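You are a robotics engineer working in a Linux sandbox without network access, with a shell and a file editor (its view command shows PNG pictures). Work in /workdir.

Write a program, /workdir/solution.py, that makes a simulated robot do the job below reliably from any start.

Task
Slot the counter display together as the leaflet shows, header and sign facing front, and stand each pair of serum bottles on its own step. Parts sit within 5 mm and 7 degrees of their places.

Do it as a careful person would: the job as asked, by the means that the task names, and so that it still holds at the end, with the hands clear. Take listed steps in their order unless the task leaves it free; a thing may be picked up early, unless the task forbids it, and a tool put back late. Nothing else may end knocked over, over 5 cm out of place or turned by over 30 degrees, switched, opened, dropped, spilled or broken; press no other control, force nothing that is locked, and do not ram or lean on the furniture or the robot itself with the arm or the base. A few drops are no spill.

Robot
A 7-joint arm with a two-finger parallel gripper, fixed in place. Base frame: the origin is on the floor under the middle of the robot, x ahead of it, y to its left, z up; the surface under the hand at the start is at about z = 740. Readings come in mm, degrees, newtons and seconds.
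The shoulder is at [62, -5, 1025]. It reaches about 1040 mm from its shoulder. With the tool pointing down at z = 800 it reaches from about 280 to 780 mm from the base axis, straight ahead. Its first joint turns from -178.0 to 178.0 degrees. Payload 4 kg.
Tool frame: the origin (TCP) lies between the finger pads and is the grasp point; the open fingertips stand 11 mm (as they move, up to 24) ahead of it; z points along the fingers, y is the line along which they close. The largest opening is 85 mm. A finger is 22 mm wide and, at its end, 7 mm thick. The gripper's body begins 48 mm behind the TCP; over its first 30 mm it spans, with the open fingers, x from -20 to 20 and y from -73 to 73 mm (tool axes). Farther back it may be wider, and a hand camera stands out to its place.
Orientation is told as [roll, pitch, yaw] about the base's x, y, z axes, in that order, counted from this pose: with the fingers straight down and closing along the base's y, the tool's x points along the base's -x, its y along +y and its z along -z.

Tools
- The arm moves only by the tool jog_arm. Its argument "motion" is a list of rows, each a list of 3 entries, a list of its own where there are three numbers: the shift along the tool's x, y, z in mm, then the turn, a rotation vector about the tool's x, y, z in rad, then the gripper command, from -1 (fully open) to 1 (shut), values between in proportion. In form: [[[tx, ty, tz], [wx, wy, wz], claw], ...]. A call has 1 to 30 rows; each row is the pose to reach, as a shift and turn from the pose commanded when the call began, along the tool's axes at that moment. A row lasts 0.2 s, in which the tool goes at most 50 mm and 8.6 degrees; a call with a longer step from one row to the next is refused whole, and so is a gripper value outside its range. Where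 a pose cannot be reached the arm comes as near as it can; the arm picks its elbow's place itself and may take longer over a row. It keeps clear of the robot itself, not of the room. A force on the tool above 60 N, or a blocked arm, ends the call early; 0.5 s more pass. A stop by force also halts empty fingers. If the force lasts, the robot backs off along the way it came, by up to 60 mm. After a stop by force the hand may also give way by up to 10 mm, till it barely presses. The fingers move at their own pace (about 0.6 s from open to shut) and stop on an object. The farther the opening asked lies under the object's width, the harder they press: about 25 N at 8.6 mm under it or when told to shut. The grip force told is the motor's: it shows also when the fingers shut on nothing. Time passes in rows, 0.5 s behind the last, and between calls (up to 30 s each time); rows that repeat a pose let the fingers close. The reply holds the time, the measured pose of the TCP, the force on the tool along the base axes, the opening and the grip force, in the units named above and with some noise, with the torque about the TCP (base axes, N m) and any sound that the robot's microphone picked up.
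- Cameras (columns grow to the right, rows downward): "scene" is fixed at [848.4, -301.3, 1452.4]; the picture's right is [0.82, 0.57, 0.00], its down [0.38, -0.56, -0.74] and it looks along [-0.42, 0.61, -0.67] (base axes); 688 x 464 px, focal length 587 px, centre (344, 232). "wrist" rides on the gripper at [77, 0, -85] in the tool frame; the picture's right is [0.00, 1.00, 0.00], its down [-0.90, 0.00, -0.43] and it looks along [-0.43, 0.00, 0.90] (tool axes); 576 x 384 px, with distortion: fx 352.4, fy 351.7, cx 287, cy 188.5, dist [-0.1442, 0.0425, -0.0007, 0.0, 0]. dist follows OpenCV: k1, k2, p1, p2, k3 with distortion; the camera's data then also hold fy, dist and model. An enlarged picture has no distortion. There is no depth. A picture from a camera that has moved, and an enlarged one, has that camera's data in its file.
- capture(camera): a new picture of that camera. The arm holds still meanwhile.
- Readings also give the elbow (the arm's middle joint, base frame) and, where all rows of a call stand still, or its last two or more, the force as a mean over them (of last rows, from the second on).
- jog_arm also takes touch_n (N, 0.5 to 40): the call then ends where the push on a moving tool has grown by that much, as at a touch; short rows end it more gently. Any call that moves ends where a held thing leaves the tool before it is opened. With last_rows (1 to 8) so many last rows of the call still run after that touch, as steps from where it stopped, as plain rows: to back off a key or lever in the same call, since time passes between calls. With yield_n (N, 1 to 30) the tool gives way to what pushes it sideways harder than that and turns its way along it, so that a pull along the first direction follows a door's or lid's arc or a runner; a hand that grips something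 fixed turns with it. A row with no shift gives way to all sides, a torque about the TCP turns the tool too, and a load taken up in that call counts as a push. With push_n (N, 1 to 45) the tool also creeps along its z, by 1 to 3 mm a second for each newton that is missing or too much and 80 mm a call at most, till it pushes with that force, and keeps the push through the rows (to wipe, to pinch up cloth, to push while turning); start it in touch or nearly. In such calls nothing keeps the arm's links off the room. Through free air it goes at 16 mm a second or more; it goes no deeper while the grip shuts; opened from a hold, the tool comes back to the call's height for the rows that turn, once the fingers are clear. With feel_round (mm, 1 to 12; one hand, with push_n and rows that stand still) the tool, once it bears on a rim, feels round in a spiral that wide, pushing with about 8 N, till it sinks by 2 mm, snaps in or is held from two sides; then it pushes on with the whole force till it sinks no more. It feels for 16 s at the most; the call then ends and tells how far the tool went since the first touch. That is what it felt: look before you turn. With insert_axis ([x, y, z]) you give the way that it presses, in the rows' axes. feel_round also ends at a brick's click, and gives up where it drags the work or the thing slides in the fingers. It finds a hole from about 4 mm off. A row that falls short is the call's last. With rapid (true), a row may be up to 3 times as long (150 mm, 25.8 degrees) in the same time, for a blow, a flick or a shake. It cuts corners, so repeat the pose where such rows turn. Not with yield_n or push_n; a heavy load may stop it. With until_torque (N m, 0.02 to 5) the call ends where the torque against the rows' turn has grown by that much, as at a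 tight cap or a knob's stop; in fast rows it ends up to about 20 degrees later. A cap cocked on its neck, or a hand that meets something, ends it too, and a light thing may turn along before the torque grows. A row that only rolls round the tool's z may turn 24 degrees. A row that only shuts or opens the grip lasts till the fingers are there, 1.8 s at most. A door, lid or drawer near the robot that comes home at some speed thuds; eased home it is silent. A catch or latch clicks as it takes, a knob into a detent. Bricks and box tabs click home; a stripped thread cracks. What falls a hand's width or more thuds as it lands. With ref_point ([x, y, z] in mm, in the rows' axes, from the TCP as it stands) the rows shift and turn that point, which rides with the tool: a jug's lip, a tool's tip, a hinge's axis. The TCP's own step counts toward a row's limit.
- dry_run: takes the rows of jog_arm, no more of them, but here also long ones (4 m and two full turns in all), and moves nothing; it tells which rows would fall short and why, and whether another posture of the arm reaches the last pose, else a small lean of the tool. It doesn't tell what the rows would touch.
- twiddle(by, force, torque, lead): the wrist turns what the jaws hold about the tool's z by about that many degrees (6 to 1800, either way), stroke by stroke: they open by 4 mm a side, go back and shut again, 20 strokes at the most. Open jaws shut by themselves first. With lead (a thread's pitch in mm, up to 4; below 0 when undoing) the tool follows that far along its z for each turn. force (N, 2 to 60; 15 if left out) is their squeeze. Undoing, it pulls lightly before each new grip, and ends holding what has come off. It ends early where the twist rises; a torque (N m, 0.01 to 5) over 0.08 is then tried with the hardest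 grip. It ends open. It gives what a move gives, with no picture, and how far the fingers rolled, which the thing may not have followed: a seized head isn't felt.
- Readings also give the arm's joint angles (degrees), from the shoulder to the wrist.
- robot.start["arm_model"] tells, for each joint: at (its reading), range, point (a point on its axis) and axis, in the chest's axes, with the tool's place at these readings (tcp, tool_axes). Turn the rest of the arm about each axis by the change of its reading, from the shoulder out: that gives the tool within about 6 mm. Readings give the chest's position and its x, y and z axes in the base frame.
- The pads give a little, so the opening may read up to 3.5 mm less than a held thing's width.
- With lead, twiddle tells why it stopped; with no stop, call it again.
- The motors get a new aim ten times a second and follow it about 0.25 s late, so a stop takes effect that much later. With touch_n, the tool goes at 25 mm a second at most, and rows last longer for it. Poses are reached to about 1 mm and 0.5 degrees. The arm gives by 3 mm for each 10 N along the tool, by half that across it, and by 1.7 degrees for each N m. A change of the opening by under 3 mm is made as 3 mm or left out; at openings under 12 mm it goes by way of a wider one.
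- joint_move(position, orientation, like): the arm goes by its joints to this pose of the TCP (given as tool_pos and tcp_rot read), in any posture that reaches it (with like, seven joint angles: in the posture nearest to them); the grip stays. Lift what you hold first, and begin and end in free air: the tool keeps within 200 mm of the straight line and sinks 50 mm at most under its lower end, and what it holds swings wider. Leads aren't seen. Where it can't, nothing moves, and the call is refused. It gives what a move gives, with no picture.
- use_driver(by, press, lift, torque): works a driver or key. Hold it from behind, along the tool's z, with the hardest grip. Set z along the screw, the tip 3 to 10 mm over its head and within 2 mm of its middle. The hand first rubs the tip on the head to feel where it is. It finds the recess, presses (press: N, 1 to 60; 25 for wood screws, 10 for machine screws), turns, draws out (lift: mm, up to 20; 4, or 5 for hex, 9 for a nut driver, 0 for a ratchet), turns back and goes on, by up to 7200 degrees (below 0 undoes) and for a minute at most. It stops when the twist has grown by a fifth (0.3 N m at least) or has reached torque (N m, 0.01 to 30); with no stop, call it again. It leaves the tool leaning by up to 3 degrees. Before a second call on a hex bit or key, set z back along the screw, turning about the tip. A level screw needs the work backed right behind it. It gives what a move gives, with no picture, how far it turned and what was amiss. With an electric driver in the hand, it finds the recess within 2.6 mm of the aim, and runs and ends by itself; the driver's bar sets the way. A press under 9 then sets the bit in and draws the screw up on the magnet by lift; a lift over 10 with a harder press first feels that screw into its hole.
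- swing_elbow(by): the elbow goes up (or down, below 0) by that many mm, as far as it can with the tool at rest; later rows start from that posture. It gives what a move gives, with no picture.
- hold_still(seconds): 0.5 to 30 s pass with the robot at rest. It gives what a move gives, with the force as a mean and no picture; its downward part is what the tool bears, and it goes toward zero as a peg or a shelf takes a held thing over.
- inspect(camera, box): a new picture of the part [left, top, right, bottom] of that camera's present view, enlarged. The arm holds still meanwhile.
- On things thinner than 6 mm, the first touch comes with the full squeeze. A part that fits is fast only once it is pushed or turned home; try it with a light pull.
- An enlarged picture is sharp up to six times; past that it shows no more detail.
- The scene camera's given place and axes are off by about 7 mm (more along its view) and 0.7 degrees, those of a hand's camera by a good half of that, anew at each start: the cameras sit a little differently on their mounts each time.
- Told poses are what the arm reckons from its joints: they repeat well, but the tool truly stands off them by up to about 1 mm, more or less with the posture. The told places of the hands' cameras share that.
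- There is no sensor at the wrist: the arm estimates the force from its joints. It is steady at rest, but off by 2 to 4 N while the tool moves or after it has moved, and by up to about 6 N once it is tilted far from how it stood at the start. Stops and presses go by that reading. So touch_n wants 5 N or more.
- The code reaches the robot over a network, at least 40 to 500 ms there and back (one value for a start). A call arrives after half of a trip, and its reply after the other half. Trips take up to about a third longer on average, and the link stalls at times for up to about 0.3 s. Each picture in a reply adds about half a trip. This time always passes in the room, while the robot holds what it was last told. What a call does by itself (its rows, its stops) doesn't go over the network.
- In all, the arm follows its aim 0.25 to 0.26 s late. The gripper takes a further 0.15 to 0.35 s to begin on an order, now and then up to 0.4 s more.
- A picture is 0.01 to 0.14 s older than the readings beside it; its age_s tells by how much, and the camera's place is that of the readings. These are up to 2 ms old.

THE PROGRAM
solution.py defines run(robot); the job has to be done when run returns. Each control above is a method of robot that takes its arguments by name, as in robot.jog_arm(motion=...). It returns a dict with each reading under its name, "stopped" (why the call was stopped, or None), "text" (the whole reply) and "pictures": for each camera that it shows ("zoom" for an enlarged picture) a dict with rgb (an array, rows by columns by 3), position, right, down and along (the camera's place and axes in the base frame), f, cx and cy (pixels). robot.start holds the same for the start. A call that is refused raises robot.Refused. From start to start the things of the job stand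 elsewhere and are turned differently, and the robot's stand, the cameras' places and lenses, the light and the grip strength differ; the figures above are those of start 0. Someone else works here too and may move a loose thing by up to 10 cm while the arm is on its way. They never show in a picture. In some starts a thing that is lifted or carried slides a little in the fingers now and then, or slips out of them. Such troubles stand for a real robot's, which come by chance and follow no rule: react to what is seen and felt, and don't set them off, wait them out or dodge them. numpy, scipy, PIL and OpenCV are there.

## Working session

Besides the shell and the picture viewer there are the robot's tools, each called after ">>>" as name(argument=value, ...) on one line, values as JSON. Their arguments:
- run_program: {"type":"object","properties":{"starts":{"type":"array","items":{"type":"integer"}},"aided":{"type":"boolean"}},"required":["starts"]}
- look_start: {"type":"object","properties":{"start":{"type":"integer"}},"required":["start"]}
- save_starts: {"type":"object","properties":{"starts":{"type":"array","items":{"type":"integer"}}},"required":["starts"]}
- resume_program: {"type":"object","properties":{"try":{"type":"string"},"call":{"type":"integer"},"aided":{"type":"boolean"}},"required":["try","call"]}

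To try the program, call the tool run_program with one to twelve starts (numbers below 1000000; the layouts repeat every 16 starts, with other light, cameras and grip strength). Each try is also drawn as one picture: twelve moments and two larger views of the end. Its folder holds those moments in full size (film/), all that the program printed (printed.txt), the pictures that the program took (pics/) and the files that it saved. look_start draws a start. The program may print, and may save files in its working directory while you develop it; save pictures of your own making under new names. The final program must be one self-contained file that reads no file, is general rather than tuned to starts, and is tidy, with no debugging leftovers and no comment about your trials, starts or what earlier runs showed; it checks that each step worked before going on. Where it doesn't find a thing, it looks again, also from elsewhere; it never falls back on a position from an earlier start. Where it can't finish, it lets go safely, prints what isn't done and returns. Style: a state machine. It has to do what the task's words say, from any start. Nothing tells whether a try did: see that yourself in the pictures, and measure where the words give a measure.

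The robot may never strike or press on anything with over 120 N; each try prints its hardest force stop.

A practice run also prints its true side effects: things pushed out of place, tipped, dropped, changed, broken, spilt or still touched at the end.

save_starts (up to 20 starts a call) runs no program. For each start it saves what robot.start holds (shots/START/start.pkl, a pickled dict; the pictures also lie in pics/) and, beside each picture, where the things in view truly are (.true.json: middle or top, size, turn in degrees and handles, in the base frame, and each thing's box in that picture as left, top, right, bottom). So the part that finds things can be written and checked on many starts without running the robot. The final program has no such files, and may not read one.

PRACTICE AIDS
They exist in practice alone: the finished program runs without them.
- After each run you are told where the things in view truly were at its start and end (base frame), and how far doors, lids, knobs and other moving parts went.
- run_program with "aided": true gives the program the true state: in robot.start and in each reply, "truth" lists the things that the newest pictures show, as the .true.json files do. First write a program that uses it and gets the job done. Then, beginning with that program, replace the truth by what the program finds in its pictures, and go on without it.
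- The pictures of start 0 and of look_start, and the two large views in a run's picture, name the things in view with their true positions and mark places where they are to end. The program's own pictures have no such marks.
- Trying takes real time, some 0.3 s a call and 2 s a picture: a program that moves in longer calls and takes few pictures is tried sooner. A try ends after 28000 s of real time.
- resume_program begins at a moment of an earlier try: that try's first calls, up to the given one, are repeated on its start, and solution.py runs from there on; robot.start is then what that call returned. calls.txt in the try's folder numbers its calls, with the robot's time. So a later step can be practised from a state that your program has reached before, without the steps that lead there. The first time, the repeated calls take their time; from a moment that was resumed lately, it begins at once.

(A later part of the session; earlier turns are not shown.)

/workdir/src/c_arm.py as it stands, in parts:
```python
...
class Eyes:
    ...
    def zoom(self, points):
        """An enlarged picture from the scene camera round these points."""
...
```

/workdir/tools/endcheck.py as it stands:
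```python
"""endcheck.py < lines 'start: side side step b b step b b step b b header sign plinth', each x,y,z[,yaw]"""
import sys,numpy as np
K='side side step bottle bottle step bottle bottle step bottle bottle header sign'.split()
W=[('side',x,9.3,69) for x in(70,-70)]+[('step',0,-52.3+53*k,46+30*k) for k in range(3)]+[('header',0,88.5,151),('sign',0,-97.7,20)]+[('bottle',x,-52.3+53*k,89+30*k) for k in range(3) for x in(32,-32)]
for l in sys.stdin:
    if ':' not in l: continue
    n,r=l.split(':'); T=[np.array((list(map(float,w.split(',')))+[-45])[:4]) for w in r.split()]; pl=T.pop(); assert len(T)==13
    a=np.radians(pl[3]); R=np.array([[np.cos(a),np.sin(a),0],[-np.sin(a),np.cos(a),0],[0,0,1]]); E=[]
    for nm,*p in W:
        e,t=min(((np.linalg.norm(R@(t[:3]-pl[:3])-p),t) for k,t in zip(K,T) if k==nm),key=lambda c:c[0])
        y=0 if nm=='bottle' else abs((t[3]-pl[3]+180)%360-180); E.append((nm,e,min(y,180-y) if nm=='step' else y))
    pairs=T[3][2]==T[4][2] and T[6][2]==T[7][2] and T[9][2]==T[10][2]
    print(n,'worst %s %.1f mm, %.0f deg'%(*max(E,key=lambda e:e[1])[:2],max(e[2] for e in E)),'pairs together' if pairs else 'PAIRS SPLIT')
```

```bash
cd /workdir && sed -n 2041,2320p solution.py
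```

```text
        self.tick_off()
        empty = [seat for seat in SEATS if seat not in self.done]
        if not empty:
            return State.REVIEW
        loose = [part for part in bench.parts if part not in self.done.values()]
        strays = [part for part in loose if bench.over_plinth(part)]
        strays.sort(key=lambda part: -place(part.pose)[2])
        due = [part for part in loose if part.shape is empty[0].shape and part not in strays]
        due.sort(key=lambda part: (bench.at_home(part), norm(place(part.pose) - self.arm.shoulder)))
        wanted = Solids.join(part.solids for part in strays + due)
        beside = [part for part in loose if part not in strays + due and wanted.clearance(part.points) < 45]
        beside.sort(key=lambda part: wanted.clearance(part.points))
        for part in strays + due + beside:
            seats = [seat for seat in empty if seat.shape is part.shape]
            own = [seat for seat in seats if bench.occupant(seat, *LOOSELY) is part
                   and all(bench.occupant(below, *LOOSELY) for below in seat.on)]
            self.seat = (own + seats)[0]
            self.plan = self.planner.plan(bench, part, self.seat, direct=self.seat in (empty[0], *own))
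            if self.plan:
                return State.APPROACH
        self.count(f"looks for a way to take the {empty[0].name}", 3)
        bench.refusals.clear()
        return State.SEARCH

    def approach(self):
        plan, part = self.plan, self.plan.part
        self.count(f"tries at the {self.seat.name}", 2 * MOST_PICKS)
        self.arm.raise_elbow()
        if self.arm.flipped:
            self.unwind()
        self.arm.grip(plan.grasp.opening)
        self.travel(self.planner.before(self.planner.held_over(plan.source, plan.grasp, 0)[0]))
        before = part.pose
        tilt = 1.5 if part.shape in RACKS else 0.3
        if not self.confirm(part, (5, 5, 0.7, tilt, tilt, 4) if self.bench.at_home(part) else (5, 5, 2, 2, 2, 4)):
            return State.SEARCH
        if norm(place(part.pose) - place(before)) > 8 or norm(offset(before, part.pose)[3:]) > 8:
            return State.CHOOSE
        plan.source.pose = part.pose @ inv(before) @ plan.source.pose
        return State.GRASP

    def grasp(self):
        plan, arm = self.plan, self.arm
        self.count(f"grasps of the {self.seat.name}", MOST_PICKS)
        T = self.planner.held_over(plan.source, plan.grasp, 0)[0]
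        if self.scoop() if plan.grasp.scoop else self.reach_in(T):
            arm.grip(max(plan.grasp.width - SQUEEZE, 0))
            self.held = replace(plan.grasp, cost=0)
            if self.holding():
                return State.LIFT
            self.held = None
            arm.grip(plan.grasp.opening)
        self.planner.mishaps.append(T)
        self.bench.lose(plan.part)
        self.move([self.planner.before(arm.pose)], 0.5)
        return State.SEARCH

    def reach_in(self, T):
        """Takes the open fingers to a grasp; False if they meet something or the part isn't between them."""
        arm, part, skims = self.arm, self.plan.part, self.plan.grasp.skims
        near = arm.lean(shift(Z * SKIM) @ T if skims else T @ shift(0, 0, -4))[0]
        self.move([self.planner.before(T), between(self.planner.before(T), near, 0.2)], 0.4)
        arm.follow([near], 0.3, touch_n=2 * TOUCH)
        if norm(place(arm.pose) - place(near)) > 4:
            return False
        arm.settle(near)
        fit = fit_one(part.shape, part.pose, [self.eyes.look("wrist")], (2,) * 6, self.bench.solids([part]))
        if fit.seen > 100 and fit.least < 0.25 * part.shape.proof:
            return False
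        if skims:
            self.skim(T)
        else:
            arm.follow([T], 0.3)
        return True

    def skim(self, T):
        """Feels for the top beside a flat part and sets the fingertips so that they close just over it."""
        arm, grasp = self.arm, self.plan.grasp
        advance = (tip_reach(grasp.width) - tip_reach(grasp.opening)) * -T[2, 2]
        arm.follow([shift(0, 0, -advance - 7) @ T], 0.05, touch_n=TOUCH)
        height = place(arm.pose)[2] + advance + 0.6 - place(T)[2]
        arm.follow([shift(0, 0, height + 3) @ T], 0.2)
        arm.settle(shift(0, 0, height) @ T)

    def scoop(self):
        """Pinches a lying plate by its edge and raises it till it lies along the fingers; False if that fails."""
        arm, way = self.arm, scooping(self.plan.part, self.plan.grasp)
        self.travel(self.planner.before(way[0]))
        arm.follow(way[:1], 0.3, touch_n=TOUCH)
        if norm(place(arm.pose) - place(way[0])) > 4:
            return False
        arm.settle(way[0])
        arm.follow(way[1:2], 0.1)
        arm.grip(0)
        return arm.width > self.plan.grasp.width - 2 and arm.follow(way[2:], 0.12)

    def column(self, spot, start, end):
        """Poses that take the held part from one height over a spot to another."""
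        heights = np.linspace(start, end, int(abs(end - start) / 4) + 2)[1:]
        return [self.planner.held_over(spot, self.held, height)[0] for height in heights]

    def lift(self):
        spot, turns = self.plan.source, self.bench.unhooking(self.plan.part)
        self.bench.lose(self.plan.part)
        self.origin, self.probes = spot, list(PROBES)
        if turns:
            self.move([self.arm.lean(T @ self.arm.pose)[0] for T in turns], 0.15)
            spot = replace(spot, pose=turns[-1] @ spot.pose, depth=25)
        self.move(self.column(spot, 0, spot.depth + 4), 0.15)
        return State.CARRY

    def carry(self):
        target = self.plan.target
        self.travel(self.planner.held_over(target, self.held, target.depth + HOVER)[0])
        return State.AIM

    def aim(self):
        bench, part, target, tool = self.bench, self.plan.part, self.plan.target, self.arm.pose
        if not self.holding():
            raise Interrupted
        part.pose = tool @ inv(self.held.pose)
        views = self.close_views(part)
        by_edges = part.shape in RACKS and self.held.width > part.shape.thickness
        cocked = self.held.scoop or self.arm.width > self.held.width + 0.6
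        freedom = COCKED if cocked else BY_EDGES if by_edges else BY_FACES
        part.pose = self.find_in_hand(part, views, freedom)
        base = target.base or bench.plinth
        on_base = inv(base.pose) @ target.pose
        plays = [Play([part], freedom, tool, 2)] + [Play([base], ON_BOARD)] * (base in bench.racks)
        fits = bench.follow_up(views, plays)
        self.held = replace(self.held, pose=inv(part.pose) @ tool)
        if base in bench.racks and not convincing(base.shape, fits[base]):
            bench.find_rack(base, views, part)
        display = fits[bench.plinth]
        if target.base is bench.plinth and display.seen > 300 and not convincing(PLINTH, display):
            self.count("looks for the plinth", 5)
            if not bench.relocate([self.look_from(bench.frame, LOOKOUTS[3]), *self.board_zooms()]):
                self.in_doubt = True
                return self.replan()
        if target.name:
            target.pose = nearest_twin(part.shape, bench.goal(self.seat).pose, target.pose)
        elif target.base:
            target.pose = base.pose @ on_base
        hover, _ = self.planner.held_over(target, self.held, target.depth + HOVER)
        if self.planner.access(target, self.held, self.held.release, bench.obstacles())[1] is None:
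            return self.replan()
        if norm(offset(self.arm.pose, hover)[3:]) > 4 or norm((place(hover) - place(self.arm.pose))[:2]) > 8:
            self.count(f"corrections of the {self.seat.name}", 2 * MOST_PICKS)
            return State.CARRY
        return State.INSERT

    def replan(self, direct=False):
        """Finds a spot to set the held part down at, so that it can be taken anew; with direct, or its seat."""
        self.count("changes of plan", 16)
        plan = self.planner.plan(self.bench, self.plan.part, self.seat, self.held, direct)
        if not plan:
            return State.PUT_BACK
        self.plan, self.probes = plan, list(PROBES)
        return State.CARRY

    def insert(self):
        arm, target = self.arm, self.plan.target
        spot = replace(target, pose=shift(self.bench.frame[:3, :2] @ self.probes.pop(0)) @ target.pose)
        entry = self.column(spot, spot.depth + HOVER, spot.depth + 3)
        self.move(entry, 0.3)
        arm.settle(entry[-1])
        seated, lean = self.planner.held_over(spot, self.held, 0)
        left = spot.depth + 3
        for _ in range(4):
            through = arm.follow(self.column(spot, left, -2.5 if self.held.sure else -9), 0.12, touch_n=TOUCH)
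            left, before = place(arm.pose)[2] - place(seated)[2], left
            if not self.holding():
                raise Interrupted
            if left < spot.leeway(lean):
                return State.RELEASE
            if through or before - left < 1:
                break
        self.move(self.column(spot, left, spot.depth + HOVER), 0.25)
        if self.probes:
            return State.AIM
        self.bench.refusals.add((target.base, target.shape))
        self.in_doubt = True
        return self.replan()

    def straighten(self):
        """Pushes leaning sides upright with the part that has just been set on them."""
        bench, target = self.bench, self.plan.target
        across = bench.plinth.pose[:3, 0]
        back = across * (across @ (place(bench.seat_pose(self.seat)) - place(target.pose)))
        if norm(back) > 2.5:
            self.arm.follow([shift(back) @ self.arm.pose], 0.05, touch_n=TOUCH)
            target.pose = shift(back) @ target.pose
            for seat in SEATS:
                part = bench.occupant(seat, *LOOSELY)
                if part:
                    part.pose = nearest_twin(part.shape, bench.seat_pose(seat), part.pose)

    def release(self):
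        part = self.plan.part
        if self.plan.target.on and not part.shape.round:
            self.straighten()
        self.counts[self.seat] += bool(self.plan.target.name)
        part.pose = self.plan.target.pose
        self.bench.parts.append(part)
        self.let_go()
        return State.VERIFY

    def verify(self):
        there = self.confirm(self.plan.part, (3, 3, 3, 4, 4, 2))
        return State.CHOOSE if there and not self.in_doubt else State.SEARCH

    def put_back(self):
        arm, spot = self.arm, self.origin
        self.travel(self.planner.held_over(spot, self.held, spot.depth + HOVER)[0])
        arm.follow(self.column(spot, spot.depth + HOVER, 0), 0.12, touch_n=TOUCH)
        self.let_go()
        return State.SEARCH

    def recover(self):
        arm = self.arm
        arm.follow([arm.pose], rest=2)
        strained = arm.strained
        if self.held and not self.holding():
            last_held, self.held = arm.pose @ inv(self.held.pose), None
            self.bench.traces[self.plan.part.shape] = [last_held, self.origin.pose, self.plan.target.pose]
        arm.follow([arm.lean(shift(0, 0, 30) @ arm.pose)[0]], 0.3, touch_n=2 * TOUCH)
        arm.raise_elbow()
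        if self.bench is None:
            return State.SURVEY
        if strained or arm.flipped:
            self.unwind()
        return self.replan(direct=bool(self.plan.target.name)) if self.held else State.SEARCH

    def search(self):
        self.count("searches", MOST_SEARCHES)
        bench = self.bench
        focus = apply(inv(bench.frame), place(self.arm.pose))[:2]
        views, self.clues, self.in_doubt = self.clues, [], False
        for count, lookout in enumerate(sorted(LOOKOUTS, key=lambda lookout: norm(lookout[0] - focus)), 1):
            self.travel(self.viewpoint(bench.frame, lookout))
            if count == 1:
                self.arm.grip(85)
            views.append(self.eyes.look("wrist"))
            if count == 3 and bench.recount(views + self.board_zooms(), 0.35):
                return State.CHOOSE
        bench.recount(views + self.board_zooms())
        return State.CHOOSE

    def review(self):
        self.arm.grip(30)
        views = [self.look_from(self.bench.plinth.pose, BEFORE_SIGN, 220)]
        views += [self.look_from(self.bench.frame, LOOKOUTS[k]) for k in (0, 6)]
        self.bench.recount(views + [self.eyes.zoom(np.concatenate([body.points for body in self.bench.mounted()]))])
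        self.tick_off()
        if len(self.done) == len(SEATS):
            return State.STOP
        self.count("reviews", 3)
        return State.CHOOSE

    def finish(self):
        """Sets down what the hand still holds, takes the hand clear and tells what isn't done."""
        arm = self.arm
        try:
            if self.held and self.holding():
                arm.follow([arm.lean(shift(0, 0, -300) @ arm.pose)[0]], 0.3, touch_n=TOUCH)
                self.let_go()
            self.held = None
            if self.bench and place(arm.pose)[2] < self.bench.level + 260:
                self.look_from(self.bench.frame, LOOKOUTS[3])
        except (Interrupted, self.robot.Refused):
            print("The hand couldn't be taken clear.")
        undone = [seat.name for seat in SEATS if not (self.bench and self.bench.occupant(seat, 5, 7))]
        print("Not done: " + ", ".join(undone) if undone else "The display stands complete.")


def run(robot):
    Job(robot).run()
```

```bash
cd /workdir && ls; ls start0/pics; ls *.png 2>/dev/null | head -30; find . -iname "*leaf*" | head
```

```text
pics
runs
shots
solution.py
src
src_v1
start0
tools
view
000_scene.json
000_scene.png
000_wrist.json
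000_wrist.png
```

View /workdir/start0/pics/000_scene.png

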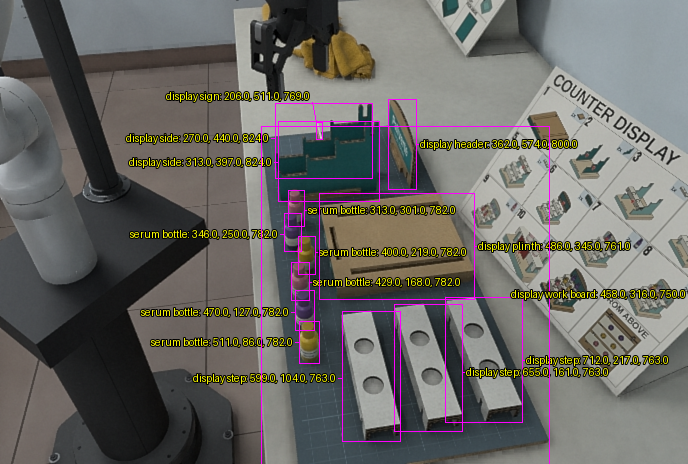

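```bash
cd /workdir; ls view | head -80; ls pics | head
```

```text
a.png
b.png
m0.png
m1.png
m2.png
m3.png
```

>>> run_program(starts=[2000,2001,2002,2003,2004,2005,2006,2007,2008,2009,2010,2011], aided=false)

```text
start 2000: the program ran to its end; ended at 910 s after 499 calls; force stops 0; side effects: none; picture: runs/057_start2000/film.png
truly, at the start (base frame, mm): display side middle [313.0, 397.0, 824.0], turned -45.0 degrees; display side middle [270.0, 440.0, 824.0], turned -45.0 degrees; display step middle [712.0, 217.0, 763.0], turned -45.0 degrees; serum bottle middle [429.0, 168.0, 782.0], turned -20.0 degrees; serum bottle middle [313.0, 301.0, 782.0], turned -23.0 degrees; display step middle [655.0, 161.0, 763.0], turned -45.0 degrees; serum bottle middle [511.0, 86.0, 782.0], turned 30.0 degrees; serum bottle middle [400.0, 219.0, 782.0], turned -45.0 degrees; display step middle [599.0, 104.0, 763.0], turned -45.0 degrees; serum bottle middle [346.0, 250.0, 782.0], turned -70.0 degrees; serum bottle middle [470.0, 127.0, 782.0], turned 5.0 degrees; display header middle [362.0, 574.0, 800.0], turned -45.0 degrees; display sign middle [206.0, 511.0, 769.0], turned -45.0 degrees; display work board middle [458.0, 316.0, 750.0], turned -45.0 degrees; display plinth middle [486.0, 345.0, 761.0], turned -45.0 degrees
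truly, at the end (base frame, mm): display side middle [543.0, 303.0, 830.0], turned -45.0 degrees; display side middle [443.0, 402.0, 830.0], turned -45.0 degrees; display step middle [524.0, 384.0, 867.0], turned -45.0 degrees; serum bottle middle [471.0, 288.0, 850.0], turned -22.0 degrees; serum bottle middle [427.0, 332.0, 850.0], turned -25.0 degrees; display step middle [487.0, 347.0, 837.0], turned -45.0 degrees; serum bottle middle [509.0, 324.0, 880.0], turned 58.0 degrees; serum bottle middle [465.0, 369.0, 880.0], turned -30.0 degrees; display step middle [450.0, 310.0, 807.0], turned -45.0 degrees; serum bottle middle [502.0, 407.0, 910.0], turned -73.0 degrees; serum bottle middle [546.0, 362.0, 910.0], turned 35.0 degrees; display header middle [549.0, 409.0, 912.0], turned -45.0 degrees; display sign middle [417.0, 275.0, 781.0], turned -45.0 degrees; display work board middle [458.0, 316.0, 750.0], turned -45.0 degrees; display plinth middle [487.0, 345.0, 761.0], turned -45.0 degrees
The display stands complete.

start 2001: the program ran to its end; ended at 687 s after 391 calls; force stops 0; side effects: none; picture: runs/057_start2001/film.png
truly, at the start (base frame, mm): display side middle [383.0, 397.0, 824.0], turned -45.0 degrees; display side middle [341.0, 440.0, 824.0], turned -45.0 degrees; display step middle [783.0, 217.0, 763.0], turned -45.0 degrees; serum bottle middle [499.0, 185.0, 782.0], turned -29.0 degrees; serum bottle middle [367.0, 291.0, 782.0], turned 71.0 degrees; display step middle [726.0, 161.0, 763.0], turned -45.0 degrees; serum bottle middle [581.0, 86.0, 782.0], turned 30.0 degrees; serum bottle middle [458.0, 209.0, 782.0], turned -45.0 degrees; display step middle [670.0, 104.0, 763.0], turned -45.0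 degrees; serum bottle middle [417.0, 250.0, 782.0], turned -70.0 degrees; serum bottle middle [540.0, 127.0, 782.0], turned 5.0 degrees; display header middle [433.0, 574.0, 800.0], turned -45.0 degrees; display sign middle [277.0, 511.0, 769.0], turned -45.0 degrees
truly, at the end (base frame, mm): display side middle [614.0, 304.0, 830.0], turned -45.0 degrees; display side middle [515.0, 403.0, 830.0], turned -45.0 degrees; display step middle [596.0, 385.0, 867.0], turned -45.0 degrees; serum bottle middle [543.0, 287.0, 850.0], turned -19.0 degrees; serum bottle middle [498.0, 333.0, 850.0], turned 64.0 degrees; display step middle [558.0, 348.0, 837.0], turned -45.0 degrees; serum bottle middle [581.0, 325.0, 880.0], turned 48.0 degrees; serum bottle middle [535.0, 370.0, 880.0], turned -20.0 degrees; display step middle [521.0, 310.0, 807.0], turned -45.0 degrees; serum bottle middle [573.0, 410.0, 910.0], turned -70.0 degrees; serum bottle middle [618.0, 362.0, 910.0], turned 35.0 degrees; display header middle [621.0, 409.0, 912.0], turned -45.0 degrees; display sign middle [488.0, 277.0, 781.0], turned -45.0 degrees; display work board middle [528.0, 316.0, 750.0], turned -45.0 degrees; display plinth middle [558.0, 346.0, 761.0], turned -45.0 degrees
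The display stands complete.

start 2002: the program ran to its end; ended at 579 s after 375 calls; force stops 0; side effects: none; picture: runs/057_start2002/film.png
truly, at the start (base frame, mm): display side middle [313.0, 397.0, 824.0], turned -45.0 degrees; display side middle [270.0, 440.0, 824.0], turned -45.0 degrees; display step middle [712.0, 217.0, 763.0], turned -45.0 degrees; serum bottle middle [429.0, 168.0, 782.0], turned -20.0 degrees; serum bottle middle [293.0, 315.0, 782.0], turned 21.0 degrees; display step middle [655.0, 161.0, 763.0], turned -45.0 degrees; serum bottle middle [511.0, 86.0, 782.0], turned 30.0 degrees; serum bottle middle [387.0, 209.0, 782.0], turned -45.0 degrees; display step middle [599.0, 104.0, 763.0], turned -45.0 degrees; serum bottle middle [346.0, 250.0, 782.0], turned -70.0 degrees; serum bottle middle [485.0, 136.0, 782.0], turned -149.0 degrees; display header middle [362.0, 574.0, 800.0], turned -45.0 degrees; display sign middle [206.0, 511.0, 769.0], turned -45.0 degrees; display work board middle [457.0, 316.0, 750.0], turned -45.0 degrees; display plinth middle [486.0, 345.0, 761.0], turned -45.0 degrees; display leaflet middle [613.0, 607.0, 873.0], turned -57.0 degrees
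truly, at the end (base frame, mm): display side middle [542.0, 305.0, 830.0], turned -45.0 degrees; display side middle [443.0, 405.0, 830.0], turned -45.0 degrees; display step middle [524.0, 387.0, 867.0], turned -45.0 degrees; serum bottle middle [471.0, 290.0, 850.0], turned -23.0 degrees; serum bottle middle [426.0, 334.0, 850.0], turned 15.0 degrees; display step middle [487.0, 349.0, 837.0], turned -45.0 degrees; serum bottle middle [510.0, 328.0, 880.0], turned 46.0 degrees; serum bottle middle [464.0, 373.0, 880.0], turned -36.0 degrees; display step middle [449.0, 312.0, 807.0], turned -45.0 degrees; serum bottle middle [501.0, 410.0, 910.0], turned -68.0 degrees; serum bottle middle [547.0, 365.0, 910.0], turned -128.0 degrees; display header middle [549.0, 411.0, 912.0], turned -45.0 degrees; display sign middle [417.0, 278.0, 781.0], turned -45.0 degrees; display work board middle [457.0, 316.0, 750.0], turned -45.0 degrees; display plinth middle [486.0, 348.0, 761.0], turned -45.0 degrees
The display stands complete.

start 2003: the program ran to its end; ended at 502 s after 356 calls; force stops 0; side effects: none; picture: runs/057_start2003/film.png
truly, at the start (base frame, mm): display side middle [277.0, 574.0, 824.0], turned -45.0 degrees; display side middle [235.0, 617.0, 824.0], turned -45.0 degrees; display step middle [677.0, 394.0, 763.0], turned -45.0 degrees; serum bottle middle [393.0, 345.0, 782.0], turned -20.0 degrees; serum bottle middle [252.0, 500.0, 782.0], turned -98.0 degrees; display step middle [620.0, 337.0, 763.0], turned -45.0 degrees; serum bottle middle [475.0, 263.0, 782.0], turned 30.0 degrees; serum bottle middle [358.0, 399.0, 782.0], turned 75.0 degrees; display step middle [564.0, 281.0, 763.0], turned -45.0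 degrees; serum bottle middle [311.0, 427.0, 782.0], turned -70.0 degrees; serum bottle middle [434.0, 304.0, 782.0], turned 5.0 degrees; display header middle [327.0, 751.0, 800.0], turned -45.0 degrees; display sign middle [171.0, 687.0, 769.0], turned -45.0 degrees
truly, at the end (base frame, mm): display side middle [507.0, 479.0, 830.0], turned -45.0 degrees; display side middle [408.0, 579.0, 830.0], turned -45.0 degrees; display step middle [488.0, 561.0, 867.0], turned 135.0 degrees; serum bottle middle [390.0, 509.0, 850.0], turned -3.0 degrees; serum bottle middle [436.0, 462.0, 850.0], turned -122.0 degrees; display step middle [451.0, 523.0, 837.0], turned 135.0 degrees; serum bottle middle [429.0, 545.0, 880.0], turned 57.0 degrees; serum bottle middle [474.0, 500.0, 880.0], turned 73.0 degrees; display step middle [413.0, 485.0, 807.0], turned 135.0 degrees; serum bottle middle [511.0, 537.0, 910.0], turned -78.0 degrees; serum bottle middle [466.0, 583.0, 910.0], turned 32.0 degrees; display header middle [514.0, 585.0, 912.0], turned -45.0 degrees; display sign middle [381.0, 453.0, 781.0], turned -45.0 degrees; display work board middle [422.0, 493.0, 750.0], turned -45.0 degrees; display plinth middle [451.0, 522.0, 761.0], turned -45.0 degrees
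The display stands complete.

start 2004: the program ran to its end; ended at 610 s after 355 calls; force stops 0; side effects: none; picture: runs/057_start2004/film.png
truly, at the start (base frame, mm): display side middle [383.0, 468.0, 824.0], turned -45.0 degrees; display side middle [341.0, 511.0, 824.0], turned -45.0 degrees; display step middle [783.0, 288.0, 763.0], turned -45.0 degrees; serum bottle middle [503.0, 256.0, 782.0], turned -175.0 degrees; serum bottle middle [376.0, 362.0, 782.0], turned -95.0 degrees; display step middle [726.0, 231.0, 763.0], turned -45.0 degrees; serum bottle middle [581.0, 157.0, 782.0], turned 30.0 degrees; serum bottle middle [458.0, 280.0, 782.0], turned -45.0 degrees; display step middle [670.0, 175.0, 763.0], turned -45.0 degrees; serum bottle middle [417.0, 321.0, 782.0], turned -70.0 degrees; serum bottle middle [540.0, 198.0, 782.0], turned 5.0 degrees; display header middle [433.0, 645.0, 800.0], turned -45.0 degrees; display sign middle [277.0, 581.0, 769.0], turned -45.0 degrees; display work board middle [528.0, 387.0, 750.0], turned -45.0 degrees; display plinth middle [557.0, 416.0, 761.0], turned -45.0 degrees
truly, at the end (base frame, mm): display side middle [616.0, 373.0, 830.0], turned -45.0 degrees; display side middle [516.0, 472.0, 830.0], turned -45.0 degrees; display step middle [597.0, 455.0, 867.0], turned -45.0 degrees; serum bottle middle [546.0, 356.0, 850.0], turned -179.0 degrees; serum bottle middle [502.0, 402.0, 850.0], turned -104.0 degrees; display step middle [560.0, 417.0, 837.0], turned -45.0 degrees; serum bottle middle [583.0, 394.0, 880.0], turned 43.0 degrees; serum bottle middle [538.0, 440.0, 880.0], turned -17.0 degrees; display step middle [523.0, 379.0, 807.0], turned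 -45.0 degrees; serum bottle middle [573.0, 477.0, 910.0], turned -59.0 degrees; serum bottle middle [619.0, 432.0, 910.0], turned 11.0 degrees; display header middle [623.0, 479.0, 912.0], turned -45.0 degrees; display sign middle [490.0, 346.0, 781.0], turned -45.0 degrees; display work board middle [529.0, 387.0, 750.0], turned -45.0 degrees; display plinth middle [558.0, 416.0, 761.0], turned -45.0 degrees
The display stands complete.

start 2005: the program ran to its end; ended at 488 s after 353 calls; force stops 0; side effects: none; picture: runs/057_start2005/film.png
truly, at the start (base frame, mm): display side middle [313.0, 468.0, 824.0], turned -45.0 degrees; display side middle [270.0, 511.0, 824.0], turned -45.0 degrees; display step middle [712.0, 288.0, 763.0], turned -45.0 degrees; serum bottle middle [429.0, 239.0, 782.0], turned -20.0 degrees; serum bottle middle [305.0, 362.0, 782.0], turned -95.0 degrees; display step middle [655.0, 231.0, 763.0], turned -45.0 degrees; serum bottle middle [491.0, 149.0, 782.0], turned 39.0 degrees; serum bottle middle [387.0, 280.0, 782.0], turned -45.0 degrees; display step middle [590.0, 201.0, 763.0], turned 137.0 degrees; serum bottle middle [346.0, 321.0, 782.0], turned -70.0 degrees; serum bottle middle [470.0, 198.0, 782.0], turned 5.0 degrees; display header middle [362.0, 645.0, 800.0], turned -45.0 degrees; display sign middle [206.0, 581.0, 769.0], turned -45.0 degrees; display plinth middle [486.0, 416.0, 761.0], turned -45.0 degrees; display work board middle [458.0, 387.0, 750.0], turned -45.0 degrees; display leaflet middle [704.0, 595.0, 873.0], turned -33.0 degrees
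truly, at the end (base frame, mm): display side middle [544.0, 373.0, 830.0], turned -45.0 degrees; display side middle [445.0, 471.0, 830.0], turned -45.0 degrees; display step middle [525.0, 454.0, 867.0], turned -44.0 degrees; serum bottle middle [473.0, 355.0, 850.0], turned -8.0 degrees; serum bottle middle [429.0, 400.0, 850.0], turned -104.0 degrees; display step middle [488.0, 416.0, 837.0], turned -45.0 degrees; serum bottle middle [510.0, 394.0, 880.0], turned 62.0 degrees; serum bottle middle [465.0, 439.0, 880.0], turned -40.0 degrees; display step middle [451.0, 378.0, 807.0], turned 136.0 degrees; serum bottle middle [502.0, 477.0, 910.0], turned -69.0 degrees; serum bottle middle [547.0, 431.0, 910.0], turned 36.0 degrees; display header middle [550.0, 479.0, 912.0], turned -45.0 degrees; display sign middle [418.0, 347.0, 781.0], turned -45.0 degrees; display work board middle [458.0, 387.0, 750.0], turned -45.0 degrees; display plinth middle [488.0, 416.0, 761.0], turned -45.0 degrees
The display stands complete.

start 2006: the program ran to its end; ended at 527 s after 377 calls; force stops 0; side effects: none; picture: runs/057_start2006/film.png
truly, at the start (base frame, mm): display side middle [313.0, 468.0, 824.0], turned -45.0 degrees; display side middle [270.0, 511.0, 824.0], turned -45.0 degrees; display step middle [712.0, 288.0, 763.0], turned -45.0 degrees; serum bottle middle [429.0, 239.0, 782.0], turned -20.0 degrees; serum bottle middle [305.0, 362.0, 782.0], turned -95.0 degrees; display step middle [655.0, 231.0, 763.0], turned -45.0 degrees; serum bottle middle [499.0, 141.0, 782.0], turned 105.0 degrees; serum bottle middle [387.0, 280.0, 782.0], turned -45.0 degrees; display step middle [599.0, 175.0, 763.0], turned -45.0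 degrees; serum bottle middle [346.0, 321.0, 782.0], turned -70.0 degrees; serum bottle middle [470.0, 198.0, 782.0], turned 5.0 degrees; display header middle [362.0, 645.0, 800.0], turned -45.0 degrees; display sign middle [206.0, 581.0, 769.0], turned -45.0 degrees; display work board middle [458.0, 387.0, 750.0], turned -45.0 degrees; display plinth middle [486.0, 416.0, 761.0], turned -45.0 degrees
truly, at the end (base frame, mm): display side middle [544.0, 374.0, 830.0], turned -45.0 degrees; display side middle [445.0, 473.0, 830.0], turned -45.0 degrees; display step middle [527.0, 455.0, 867.0], turned -45.0 degrees; serum bottle middle [474.0, 357.0, 850.0], turned -6.0 degrees; serum bottle middle [429.0, 403.0, 850.0], turned -105.0 degrees; display step middle [489.0, 418.0, 837.0], turned -45.0 degrees; serum bottle middle [512.0, 394.0, 880.0], turned 132.0 degrees; serum bottle middle [466.0, 440.0, 880.0], turned -36.0 degrees; display step middle [452.0, 380.0, 807.0], turned -45.0 degrees; serum bottle middle [504.0, 477.0, 910.0], turned -80.0 degrees; serum bottle middle [549.0, 432.0, 910.0], turned 21.0 degrees; display header middle [552.0, 480.0, 912.0], turned -45.0 degrees; display sign middle [418.0, 348.0, 781.0], turned -45.0 degrees; display work board middle [458.0, 387.0, 750.0], turned -45.0 degrees; display plinth middle [488.0, 417.0, 761.0], turned -45.0 degrees
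The display stands complete.

start 2007: the program ran to its end; ended at 561 s after 353 calls; force stops 0; side effects: none; picture: runs/057_start2007/film.png
truly, at the start (base frame, mm): display side middle [313.0, 468.0, 824.0], turned -45.0 degrees; display side middle [270.0, 511.0, 824.0], turned -45.0 degrees; display step middle [739.0, 286.0, 763.0], turned -32.0 degrees; serum bottle middle [429.0, 239.0, 782.0], turned -20.0 degrees; serum bottle middle [284.0, 385.0, 782.0], turned 146.0 degrees; display step middle [655.0, 231.0, 763.0], turned -45.0 degrees; serum bottle middle [511.0, 157.0, 782.0], turned 30.0 degrees; serum bottle middle [387.0, 280.0, 782.0], turned -45.0 degrees; display step middle [599.0, 175.0, 763.0], turned -45.0 degrees; serum bottle middle [346.0, 321.0, 782.0], turned -70.0 degrees; serum bottle middle [470.0, 198.0, 782.0], turned 5.0 degrees; display header middle [362.0, 645.0, 800.0], turned -45.0 degrees; display sign middle [206.0, 581.0, 769.0], turned -45.0 degrees; display work board middle [458.0, 387.0, 750.0], turned -45.0 degrees; display plinth middle [486.0, 416.0, 761.0], turned -45.0 degrees
truly, at the end (base frame, mm): display side middle [543.0, 375.0, 830.0], turned -45.0 degrees; display side middle [443.0, 475.0, 830.0], turned -45.0 degrees; display step middle [524.0, 457.0, 867.0], turned -45.0 degrees; serum bottle middle [427.0, 405.0, 850.0], turned -2.0 degrees; serum bottle middle [472.0, 360.0, 850.0], turned 132.0 degrees; display step middle [487.0, 419.0, 837.0], turned -45.0 degrees; serum bottle middle [510.0, 398.0, 880.0], turned 56.0 degrees; serum bottle middle [464.0, 442.0, 880.0], turned -46.0 degrees; display step middle [449.0, 382.0, 807.0], turned -45.0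 degrees; serum bottle middle [502.0, 479.0, 910.0], turned -76.0 degrees; serum bottle middle [547.0, 434.0, 910.0], turned 21.0 degrees; display header middle [550.0, 480.0, 912.0], turned -45.0 degrees; display sign middle [418.0, 348.0, 781.0], turned -45.0 degrees; display work board middle [457.0, 387.0, 750.0], turned -45.0 degrees; display plinth middle [486.0, 418.0, 761.0], turned -45.0 degrees
The display stands complete.

start 2008: the program ran to its end; ended at 630 s after 370 calls; force stops 0; side effects: none; picture: runs/057_start2008/film.png
truly, at the start (base frame, mm): display side middle [383.0, 468.0, 824.0], turned -45.0 degrees; display side middle [341.0, 511.0, 824.0], turned -45.0 degrees; display step middle [783.0, 288.0, 763.0], turned -45.0 degrees; serum bottle middle [499.0, 239.0, 782.0], turned -20.0 degrees; serum bottle middle [376.0, 362.0, 782.0], turned -95.0 degrees; display step middle [726.0, 231.0, 763.0], turned -45.0 degrees; serum bottle middle [581.0, 157.0, 782.0], turned 30.0 degrees; serum bottle middle [458.0, 280.0, 782.0], turned -45.0 degrees; display step middle [670.0, 175.0, 763.0], turned -45.0 degrees; serum bottle middle [417.0, 321.0, 782.0], turned -70.0 degrees; serum bottle middle [540.0, 198.0, 782.0], turned 5.0 degrees; display header middle [433.0, 645.0, 800.0], turned -45.0 degrees; display sign middle [277.0, 581.0, 769.0], turned -45.0 degrees; display work board middle [528.0, 387.0, 750.0], turned -45.0 degrees; display plinth middle [557.0, 416.0, 761.0], turned -45.0 degrees
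truly, at the end (base frame, mm): display side middle [617.0, 372.0, 830.0], turned -45.0 degrees; display side middle [518.0, 470.0, 830.0], turned -45.0 degrees; display step middle [599.0, 452.0, 867.0], turned -45.0 degrees; serum bottle middle [547.0, 355.0, 850.0], turned -18.0 degrees; serum bottle middle [502.0, 400.0, 850.0], turned -102.0 degrees; display step middle [561.0, 416.0, 837.0], turned -45.0 degrees; serum bottle middle [584.0, 393.0, 880.0], turned 39.0 degrees; serum bottle middle [539.0, 438.0, 880.0], turned -41.0 degrees; display step middle [524.0, 378.0, 807.0], turned -45.0 degrees; serum bottle middle [576.0, 475.0, 910.0], turned -71.0 degrees; serum bottle middle [621.0, 430.0, 910.0], turned 14.0 degrees; display header middle [624.0, 478.0, 912.0], turned -45.0 degrees; display sign middle [491.0, 345.0, 781.0], turned -45.0 degrees; display work board middle [528.0, 387.0, 750.0], turned -45.0 degrees; display plinth middle [560.0, 414.0, 761.0], turned -45.0 degrees
The display stands complete.

start 2009: the program ran to its end; ended at 506 s after 356 calls; force stops 0; side effects: none; picture: runs/057_start2009/film.png
truly, at the start (base frame, mm): display side middle [348.0, 503.0, 824.0], turned -45.0 degrees; display side middle [305.0, 546.0, 824.0], turned -45.0 degrees; display step middle [747.0, 323.0, 763.0], turned -45.0 degrees; serum bottle middle [464.0, 274.0, 782.0], turned -20.0 degrees; serum bottle middle [341.0, 397.0, 782.0], turned -95.0 degrees; display step middle [691.0, 267.0, 763.0], turned -45.0 degrees; serum bottle middle [546.0, 192.0, 782.0], turned 30.0 degrees; serum bottle middle [423.0, 315.0, 782.0], turned -45.0 degrees; display step middle [634.0, 210.0, 763.0], turned -45.0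 degrees; serum bottle middle [397.0, 351.0, 782.0], turned -71.0 degrees; serum bottle middle [505.0, 233.0, 782.0], turned 5.0 degrees; display header middle [397.0, 680.0, 800.0], turned -45.0 degrees; display sign middle [242.0, 617.0, 769.0], turned -45.0 degrees; display work board middle [493.0, 422.0, 750.0], turned -45.0 degrees; display plinth middle [522.0, 451.0, 761.0], turned -45.0 degrees
truly, at the end (base frame, mm): display side middle [579.0, 408.0, 830.0], turned -45.0 degrees; display side middle [480.0, 507.0, 830.0], turned -45.0 degrees; display step middle [561.0, 489.0, 867.0], turned -45.0 degrees; serum bottle middle [509.0, 392.0, 850.0], turned -14.0 degrees; serum bottle middle [464.0, 437.0, 850.0], turned -110.0 degrees; display step middle [524.0, 452.0, 837.0], turned -45.0 degrees; serum bottle middle [547.0, 429.0, 880.0], turned 53.0 degrees; serum bottle middle [500.0, 474.0, 880.0], turned -48.0 degrees; display step middle [487.0, 414.0, 807.0], turned -45.0 degrees; serum bottle middle [539.0, 510.0, 910.0], turned -110.0 degrees; serum bottle middle [584.0, 467.0, 910.0], turned 30.0 degrees; display header middle [586.0, 514.0, 912.0], turned -45.0 degrees; display sign middle [454.0, 381.0, 781.0], turned -45.0 degrees; display work board middle [493.0, 422.0, 750.0], turned -45.0 degrees; display plinth middle [523.0, 451.0, 761.0], turned -45.0 degrees
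The display stands complete.

start 2010: the program ran to its end; ended at 726 s after 418 calls; force stops 0; side effects: none; picture: runs/057_start2010/film.png
truly, at the start (base frame, mm): display side middle [454.0, 468.0, 824.0], turned -45.0 degrees; display side middle [412.0, 511.0, 824.0], turned -45.0 degrees; display step middle [853.0, 288.0, 763.0], turned -45.0 degrees; serum bottle middle [570.0, 239.0, 782.0], turned -20.0 degrees; serum bottle middle [436.0, 355.0, 782.0], turned 142.0 degrees; display step middle [797.0, 231.0, 763.0], turned -45.0 degrees; serum bottle middle [652.0, 157.0, 782.0], turned 30.0 degrees; serum bottle middle [529.0, 280.0, 782.0], turned -45.0 degrees; display step middle [740.0, 175.0, 763.0], turned -45.0 degrees; serum bottle middle [488.0, 321.0, 782.0], turned -70.0 degrees; serum bottle middle [611.0, 198.0, 782.0], turned 5.0 degrees; display header middle [503.0, 645.0, 800.0], turned -45.0 degrees; display sign middle [348.0, 581.0, 769.0], turned -45.0 degrees
truly, at the end (base frame, mm): display side middle [683.0, 371.0, 830.0], turned -44.0 degrees; display side middle [583.0, 470.0, 830.0], turned -45.0 degrees; display step middle [664.0, 452.0, 867.0], turned -45.0 degrees; serum bottle middle [613.0, 355.0, 850.0], turned -21.0 degrees; serum bottle middle [567.0, 399.0, 850.0], turned 146.0 degrees; display step middle [627.0, 414.0, 837.0], turned -45.0 degrees; serum bottle middle [649.0, 392.0, 880.0], turned 50.0 degrees; serum bottle middle [603.0, 437.0, 880.0], turned -34.0 degrees; display step middle [590.0, 377.0, 807.0], turned -44.0 degrees; serum bottle middle [641.0, 475.0, 910.0], turned -59.0 degrees; serum bottle middle [687.0, 429.0, 910.0], turned -10.0 degrees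; display header middle [689.0, 477.0, 912.0], turned -45.0 degrees; display sign middle [558.0, 345.0, 781.0], turned -45.0 degrees; display plinth middle [627.0, 414.0, 761.0], turned -45.0 degrees; display work board middle [597.0, 385.0, 750.0], turned -45.0 degrees
The display stands complete.

start 2011: the program ran to its end; ended at 656 s after 366 calls; force stops 0; side effects: none; picture: runs/057_start2011/film.png
truly, at the start (base frame, mm): display side middle [313.0, 468.0, 824.0], turned -45.0 degrees; display side middle [270.0, 511.0, 824.0], turned -45.0 degrees; display step middle [712.0, 288.0, 763.0], turned -45.0 degrees; serum bottle middle [429.0, 239.0, 782.0], turned -20.0 degrees; serum bottle middle [280.0, 369.0, 782.0], turned 105.0 degrees; display step middle [655.0, 231.0, 763.0], turned -45.0 degrees; serum bottle middle [511.0, 157.0, 782.0], turned 30.0 degrees; serum bottle middle [385.0, 287.0, 782.0], turned 91.0 degrees; display step middle [599.0, 175.0, 763.0], turned -45.0 degrees; serum bottle middle [346.0, 321.0, 782.0], turned -70.0 degrees; serum bottle middle [470.0, 198.0, 782.0], turned 5.0 degrees; display header middle [362.0, 645.0, 800.0], turned -45.0 degrees; display sign middle [206.0, 581.0, 769.0], turned -45.0 degrees; display work board middle [458.0, 387.0, 750.0], turned -45.0 degrees; display plinth middle [486.0, 416.0, 761.0], turned -45.0 degrees
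truly, at the end (base frame, mm): display side middle [543.0, 375.0, 830.0], turned -45.0 degrees; display side middle [444.0, 474.0, 830.0], turned -45.0 degrees; display step middle [525.0, 456.0, 867.0], turned -45.0 degrees; serum bottle middle [473.0, 359.0, 850.0], turned -4.0 degrees; serum bottle middle [428.0, 405.0, 850.0], turned 97.0 degrees; display step middle [488.0, 419.0, 837.0], turned -45.0 degrees; serum bottle middle [510.0, 397.0, 880.0], turned 53.0 degrees; serum bottle middle [466.0, 442.0, 880.0], turned 89.0 degrees; display step middle [450.0, 382.0, 807.0], turned -45.0 degrees; serum bottle middle [503.0, 479.0, 910.0], turned -107.0 degrees; serum bottle middle [548.0, 433.0, 910.0], turned 22.0 degrees; display header middle [551.0, 480.0, 912.0], turned -45.0 degrees; display sign middle [417.0, 348.0, 781.0], turned -45.0 degrees; display work board middle [458.0, 387.0, 750.0], turned -45.0 degrees; display plinth middle [487.0, 417.0, 761.0], turned -45.0 degrees
The display stands complete.
```

```bash
cd /workdir && python tools/endcheck.py <<'EOF'
2000: 543,303,830 443,402,830 524,384,867 471,288,850 427,332,850 487,347,837 509,324,880 465,369,880 450,310,807 502,407,910 546,362,910 549,409,912 417,275,781 487,345,761
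2001: 614,304,830 515,403,830 596,385,867 543,287,850 498,333,850 558,348,837 581,325,880 535,370,880 521,310,807 573,410,910 618,362,910 621,409,912 488,277,781 558,346,761
2002: 542,305,830 443,405,830 524,387,867 471,290,850 426,334,850 487,349,837 510,328,880 464,373,880 449,312,807 501,410,910 547,365,910 549,411,912 417,278,781 486,348,761
2003: 507,479,830 408,579,830 488,561,867,135 390,509,850 436,462,850 451,523,837,135 429,545,880 474,500,880 413,485,807,135 511,537,910 466,583,910 514,585,912 381,453,781 451,522,761
2004: 616,373,830 516,472,830 597,455,867 546,356,850 502,402,850 560,417,837 583,394,880 538,440,880 523,379,807 573,477,910 619,432,910 623,479,912 490,346,781 558,416,761
2005: 544,373,830 445,471,830 525,454,867,-44 473,355,850 429,400,850 488,416,837 510,394,880 465,439,880 451,378,807,136 502,477,910 547,431,910 550,479,912 418,347,781 488,416,761
2006: 544,374,830 445,473,830 527,455,867 474,357,850 429,403,850 489,418,837 512,394,880 466,440,880 452,380,807 504,477,910 549,432,910 552,480,912 418,348,781 488,417,761
2007: 543,375,830 443,475,830 524,457,867 427,405,850 472,360,850 487,419,837 510,398,880 464,442,880 449,382,807 502,479,910 547,434,910 550,480,912 418,348,781 486,418,761
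2008: 617,372,830 518,470,830 599,452,867 547,355,850 502,400,850 561,416,837 584,393,880 539,438,880 524,378,807 576,475,910 621,430,910 624,478,912 491,345,781 560,414,761
2009: 579,408,830 480,507,830 561,489,867 509,392,850 464,437,850 524,452,837 547,429,880 500,474,880 487,414,807 539,510,910 584,467,910 586,514,912 454,381,781 523,451,761
2010: 683,371,830,-44 583,470,830 664,452,867 613,355,850 567,399,850 627,414,837 649,392,880 603,437,880 590,377,807,-44 641,475,910 687,429,910 689,477,912 558,345,781 627,414,761
2011: 543,375,830 444,474,830 525,456,867 473,359,850 428,405,850 488,419,837 510,397,880 466,442,880 450,382,807 503,479,910 548,433,910 551,480,912 417,348,781 487,417,761
EOF
python - <<'EOF'
import glob
from PIL import Image, ImageDraw
W,H=460,310
M=Image.new('RGB',(W*4,H*3))
for i,s in enumerate(range(2000,2012)):
    f=sorted(glob.glob(f'runs/057_start{s}/pics/*zoom.png'))[-1]
    im=Image.open(f).convert('RGB').resize((W,H)); ImageDraw.Draw(im).text((5,5),str(s),fill=(255,255,0))
    M.paste(im,(i%4*W,i//4*H))
M.save('view/end057.png')
EOF
ls runs/057_start2000; for s in 2000 2001 2010; do cat runs/057_start$s/printed.txt; done; sed -n 1,6p runs/057_start2000/calls.txt | cut -c1-220
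```

```text
2000 worst bottle 3.1 mm, 0 deg pairs together
2001 worst bottle 3.4 mm, 0 deg pairs together
2002 worst bottle 2.3 mm, 0 deg pairs together
2003 worst bottle 1.9 mm, 0 deg pairs together
2004 worst bottle 3.6 mm, 0 deg pairs together
2005 worst bottle 1.8 mm, 1 deg pairs together
2006 worst header 1.5 mm, 0 deg pairs together
2007 worst bottle 2.3 mm, 0 deg pairs together
2008 worst header 2.0 mm, 0 deg pairs together
2009 worst bottle 1.7 mm, 0 deg pairs together
2010 worst bottle 1.9 mm, 1 deg pairs together
2011 worst bottle 2.4 mm, 0 deg pairs together
calls.txt
film
film.png
pics
printed.txt
solution.py
The display stands complete.
The display stands complete.
The display stands complete.
1 1.6 s jog_arm
2 3.3 s jog_arm
3 10.0 s joint_move
4 10.5 s capture
5 13.8 s jog_arm
6 14.4 s capture
```

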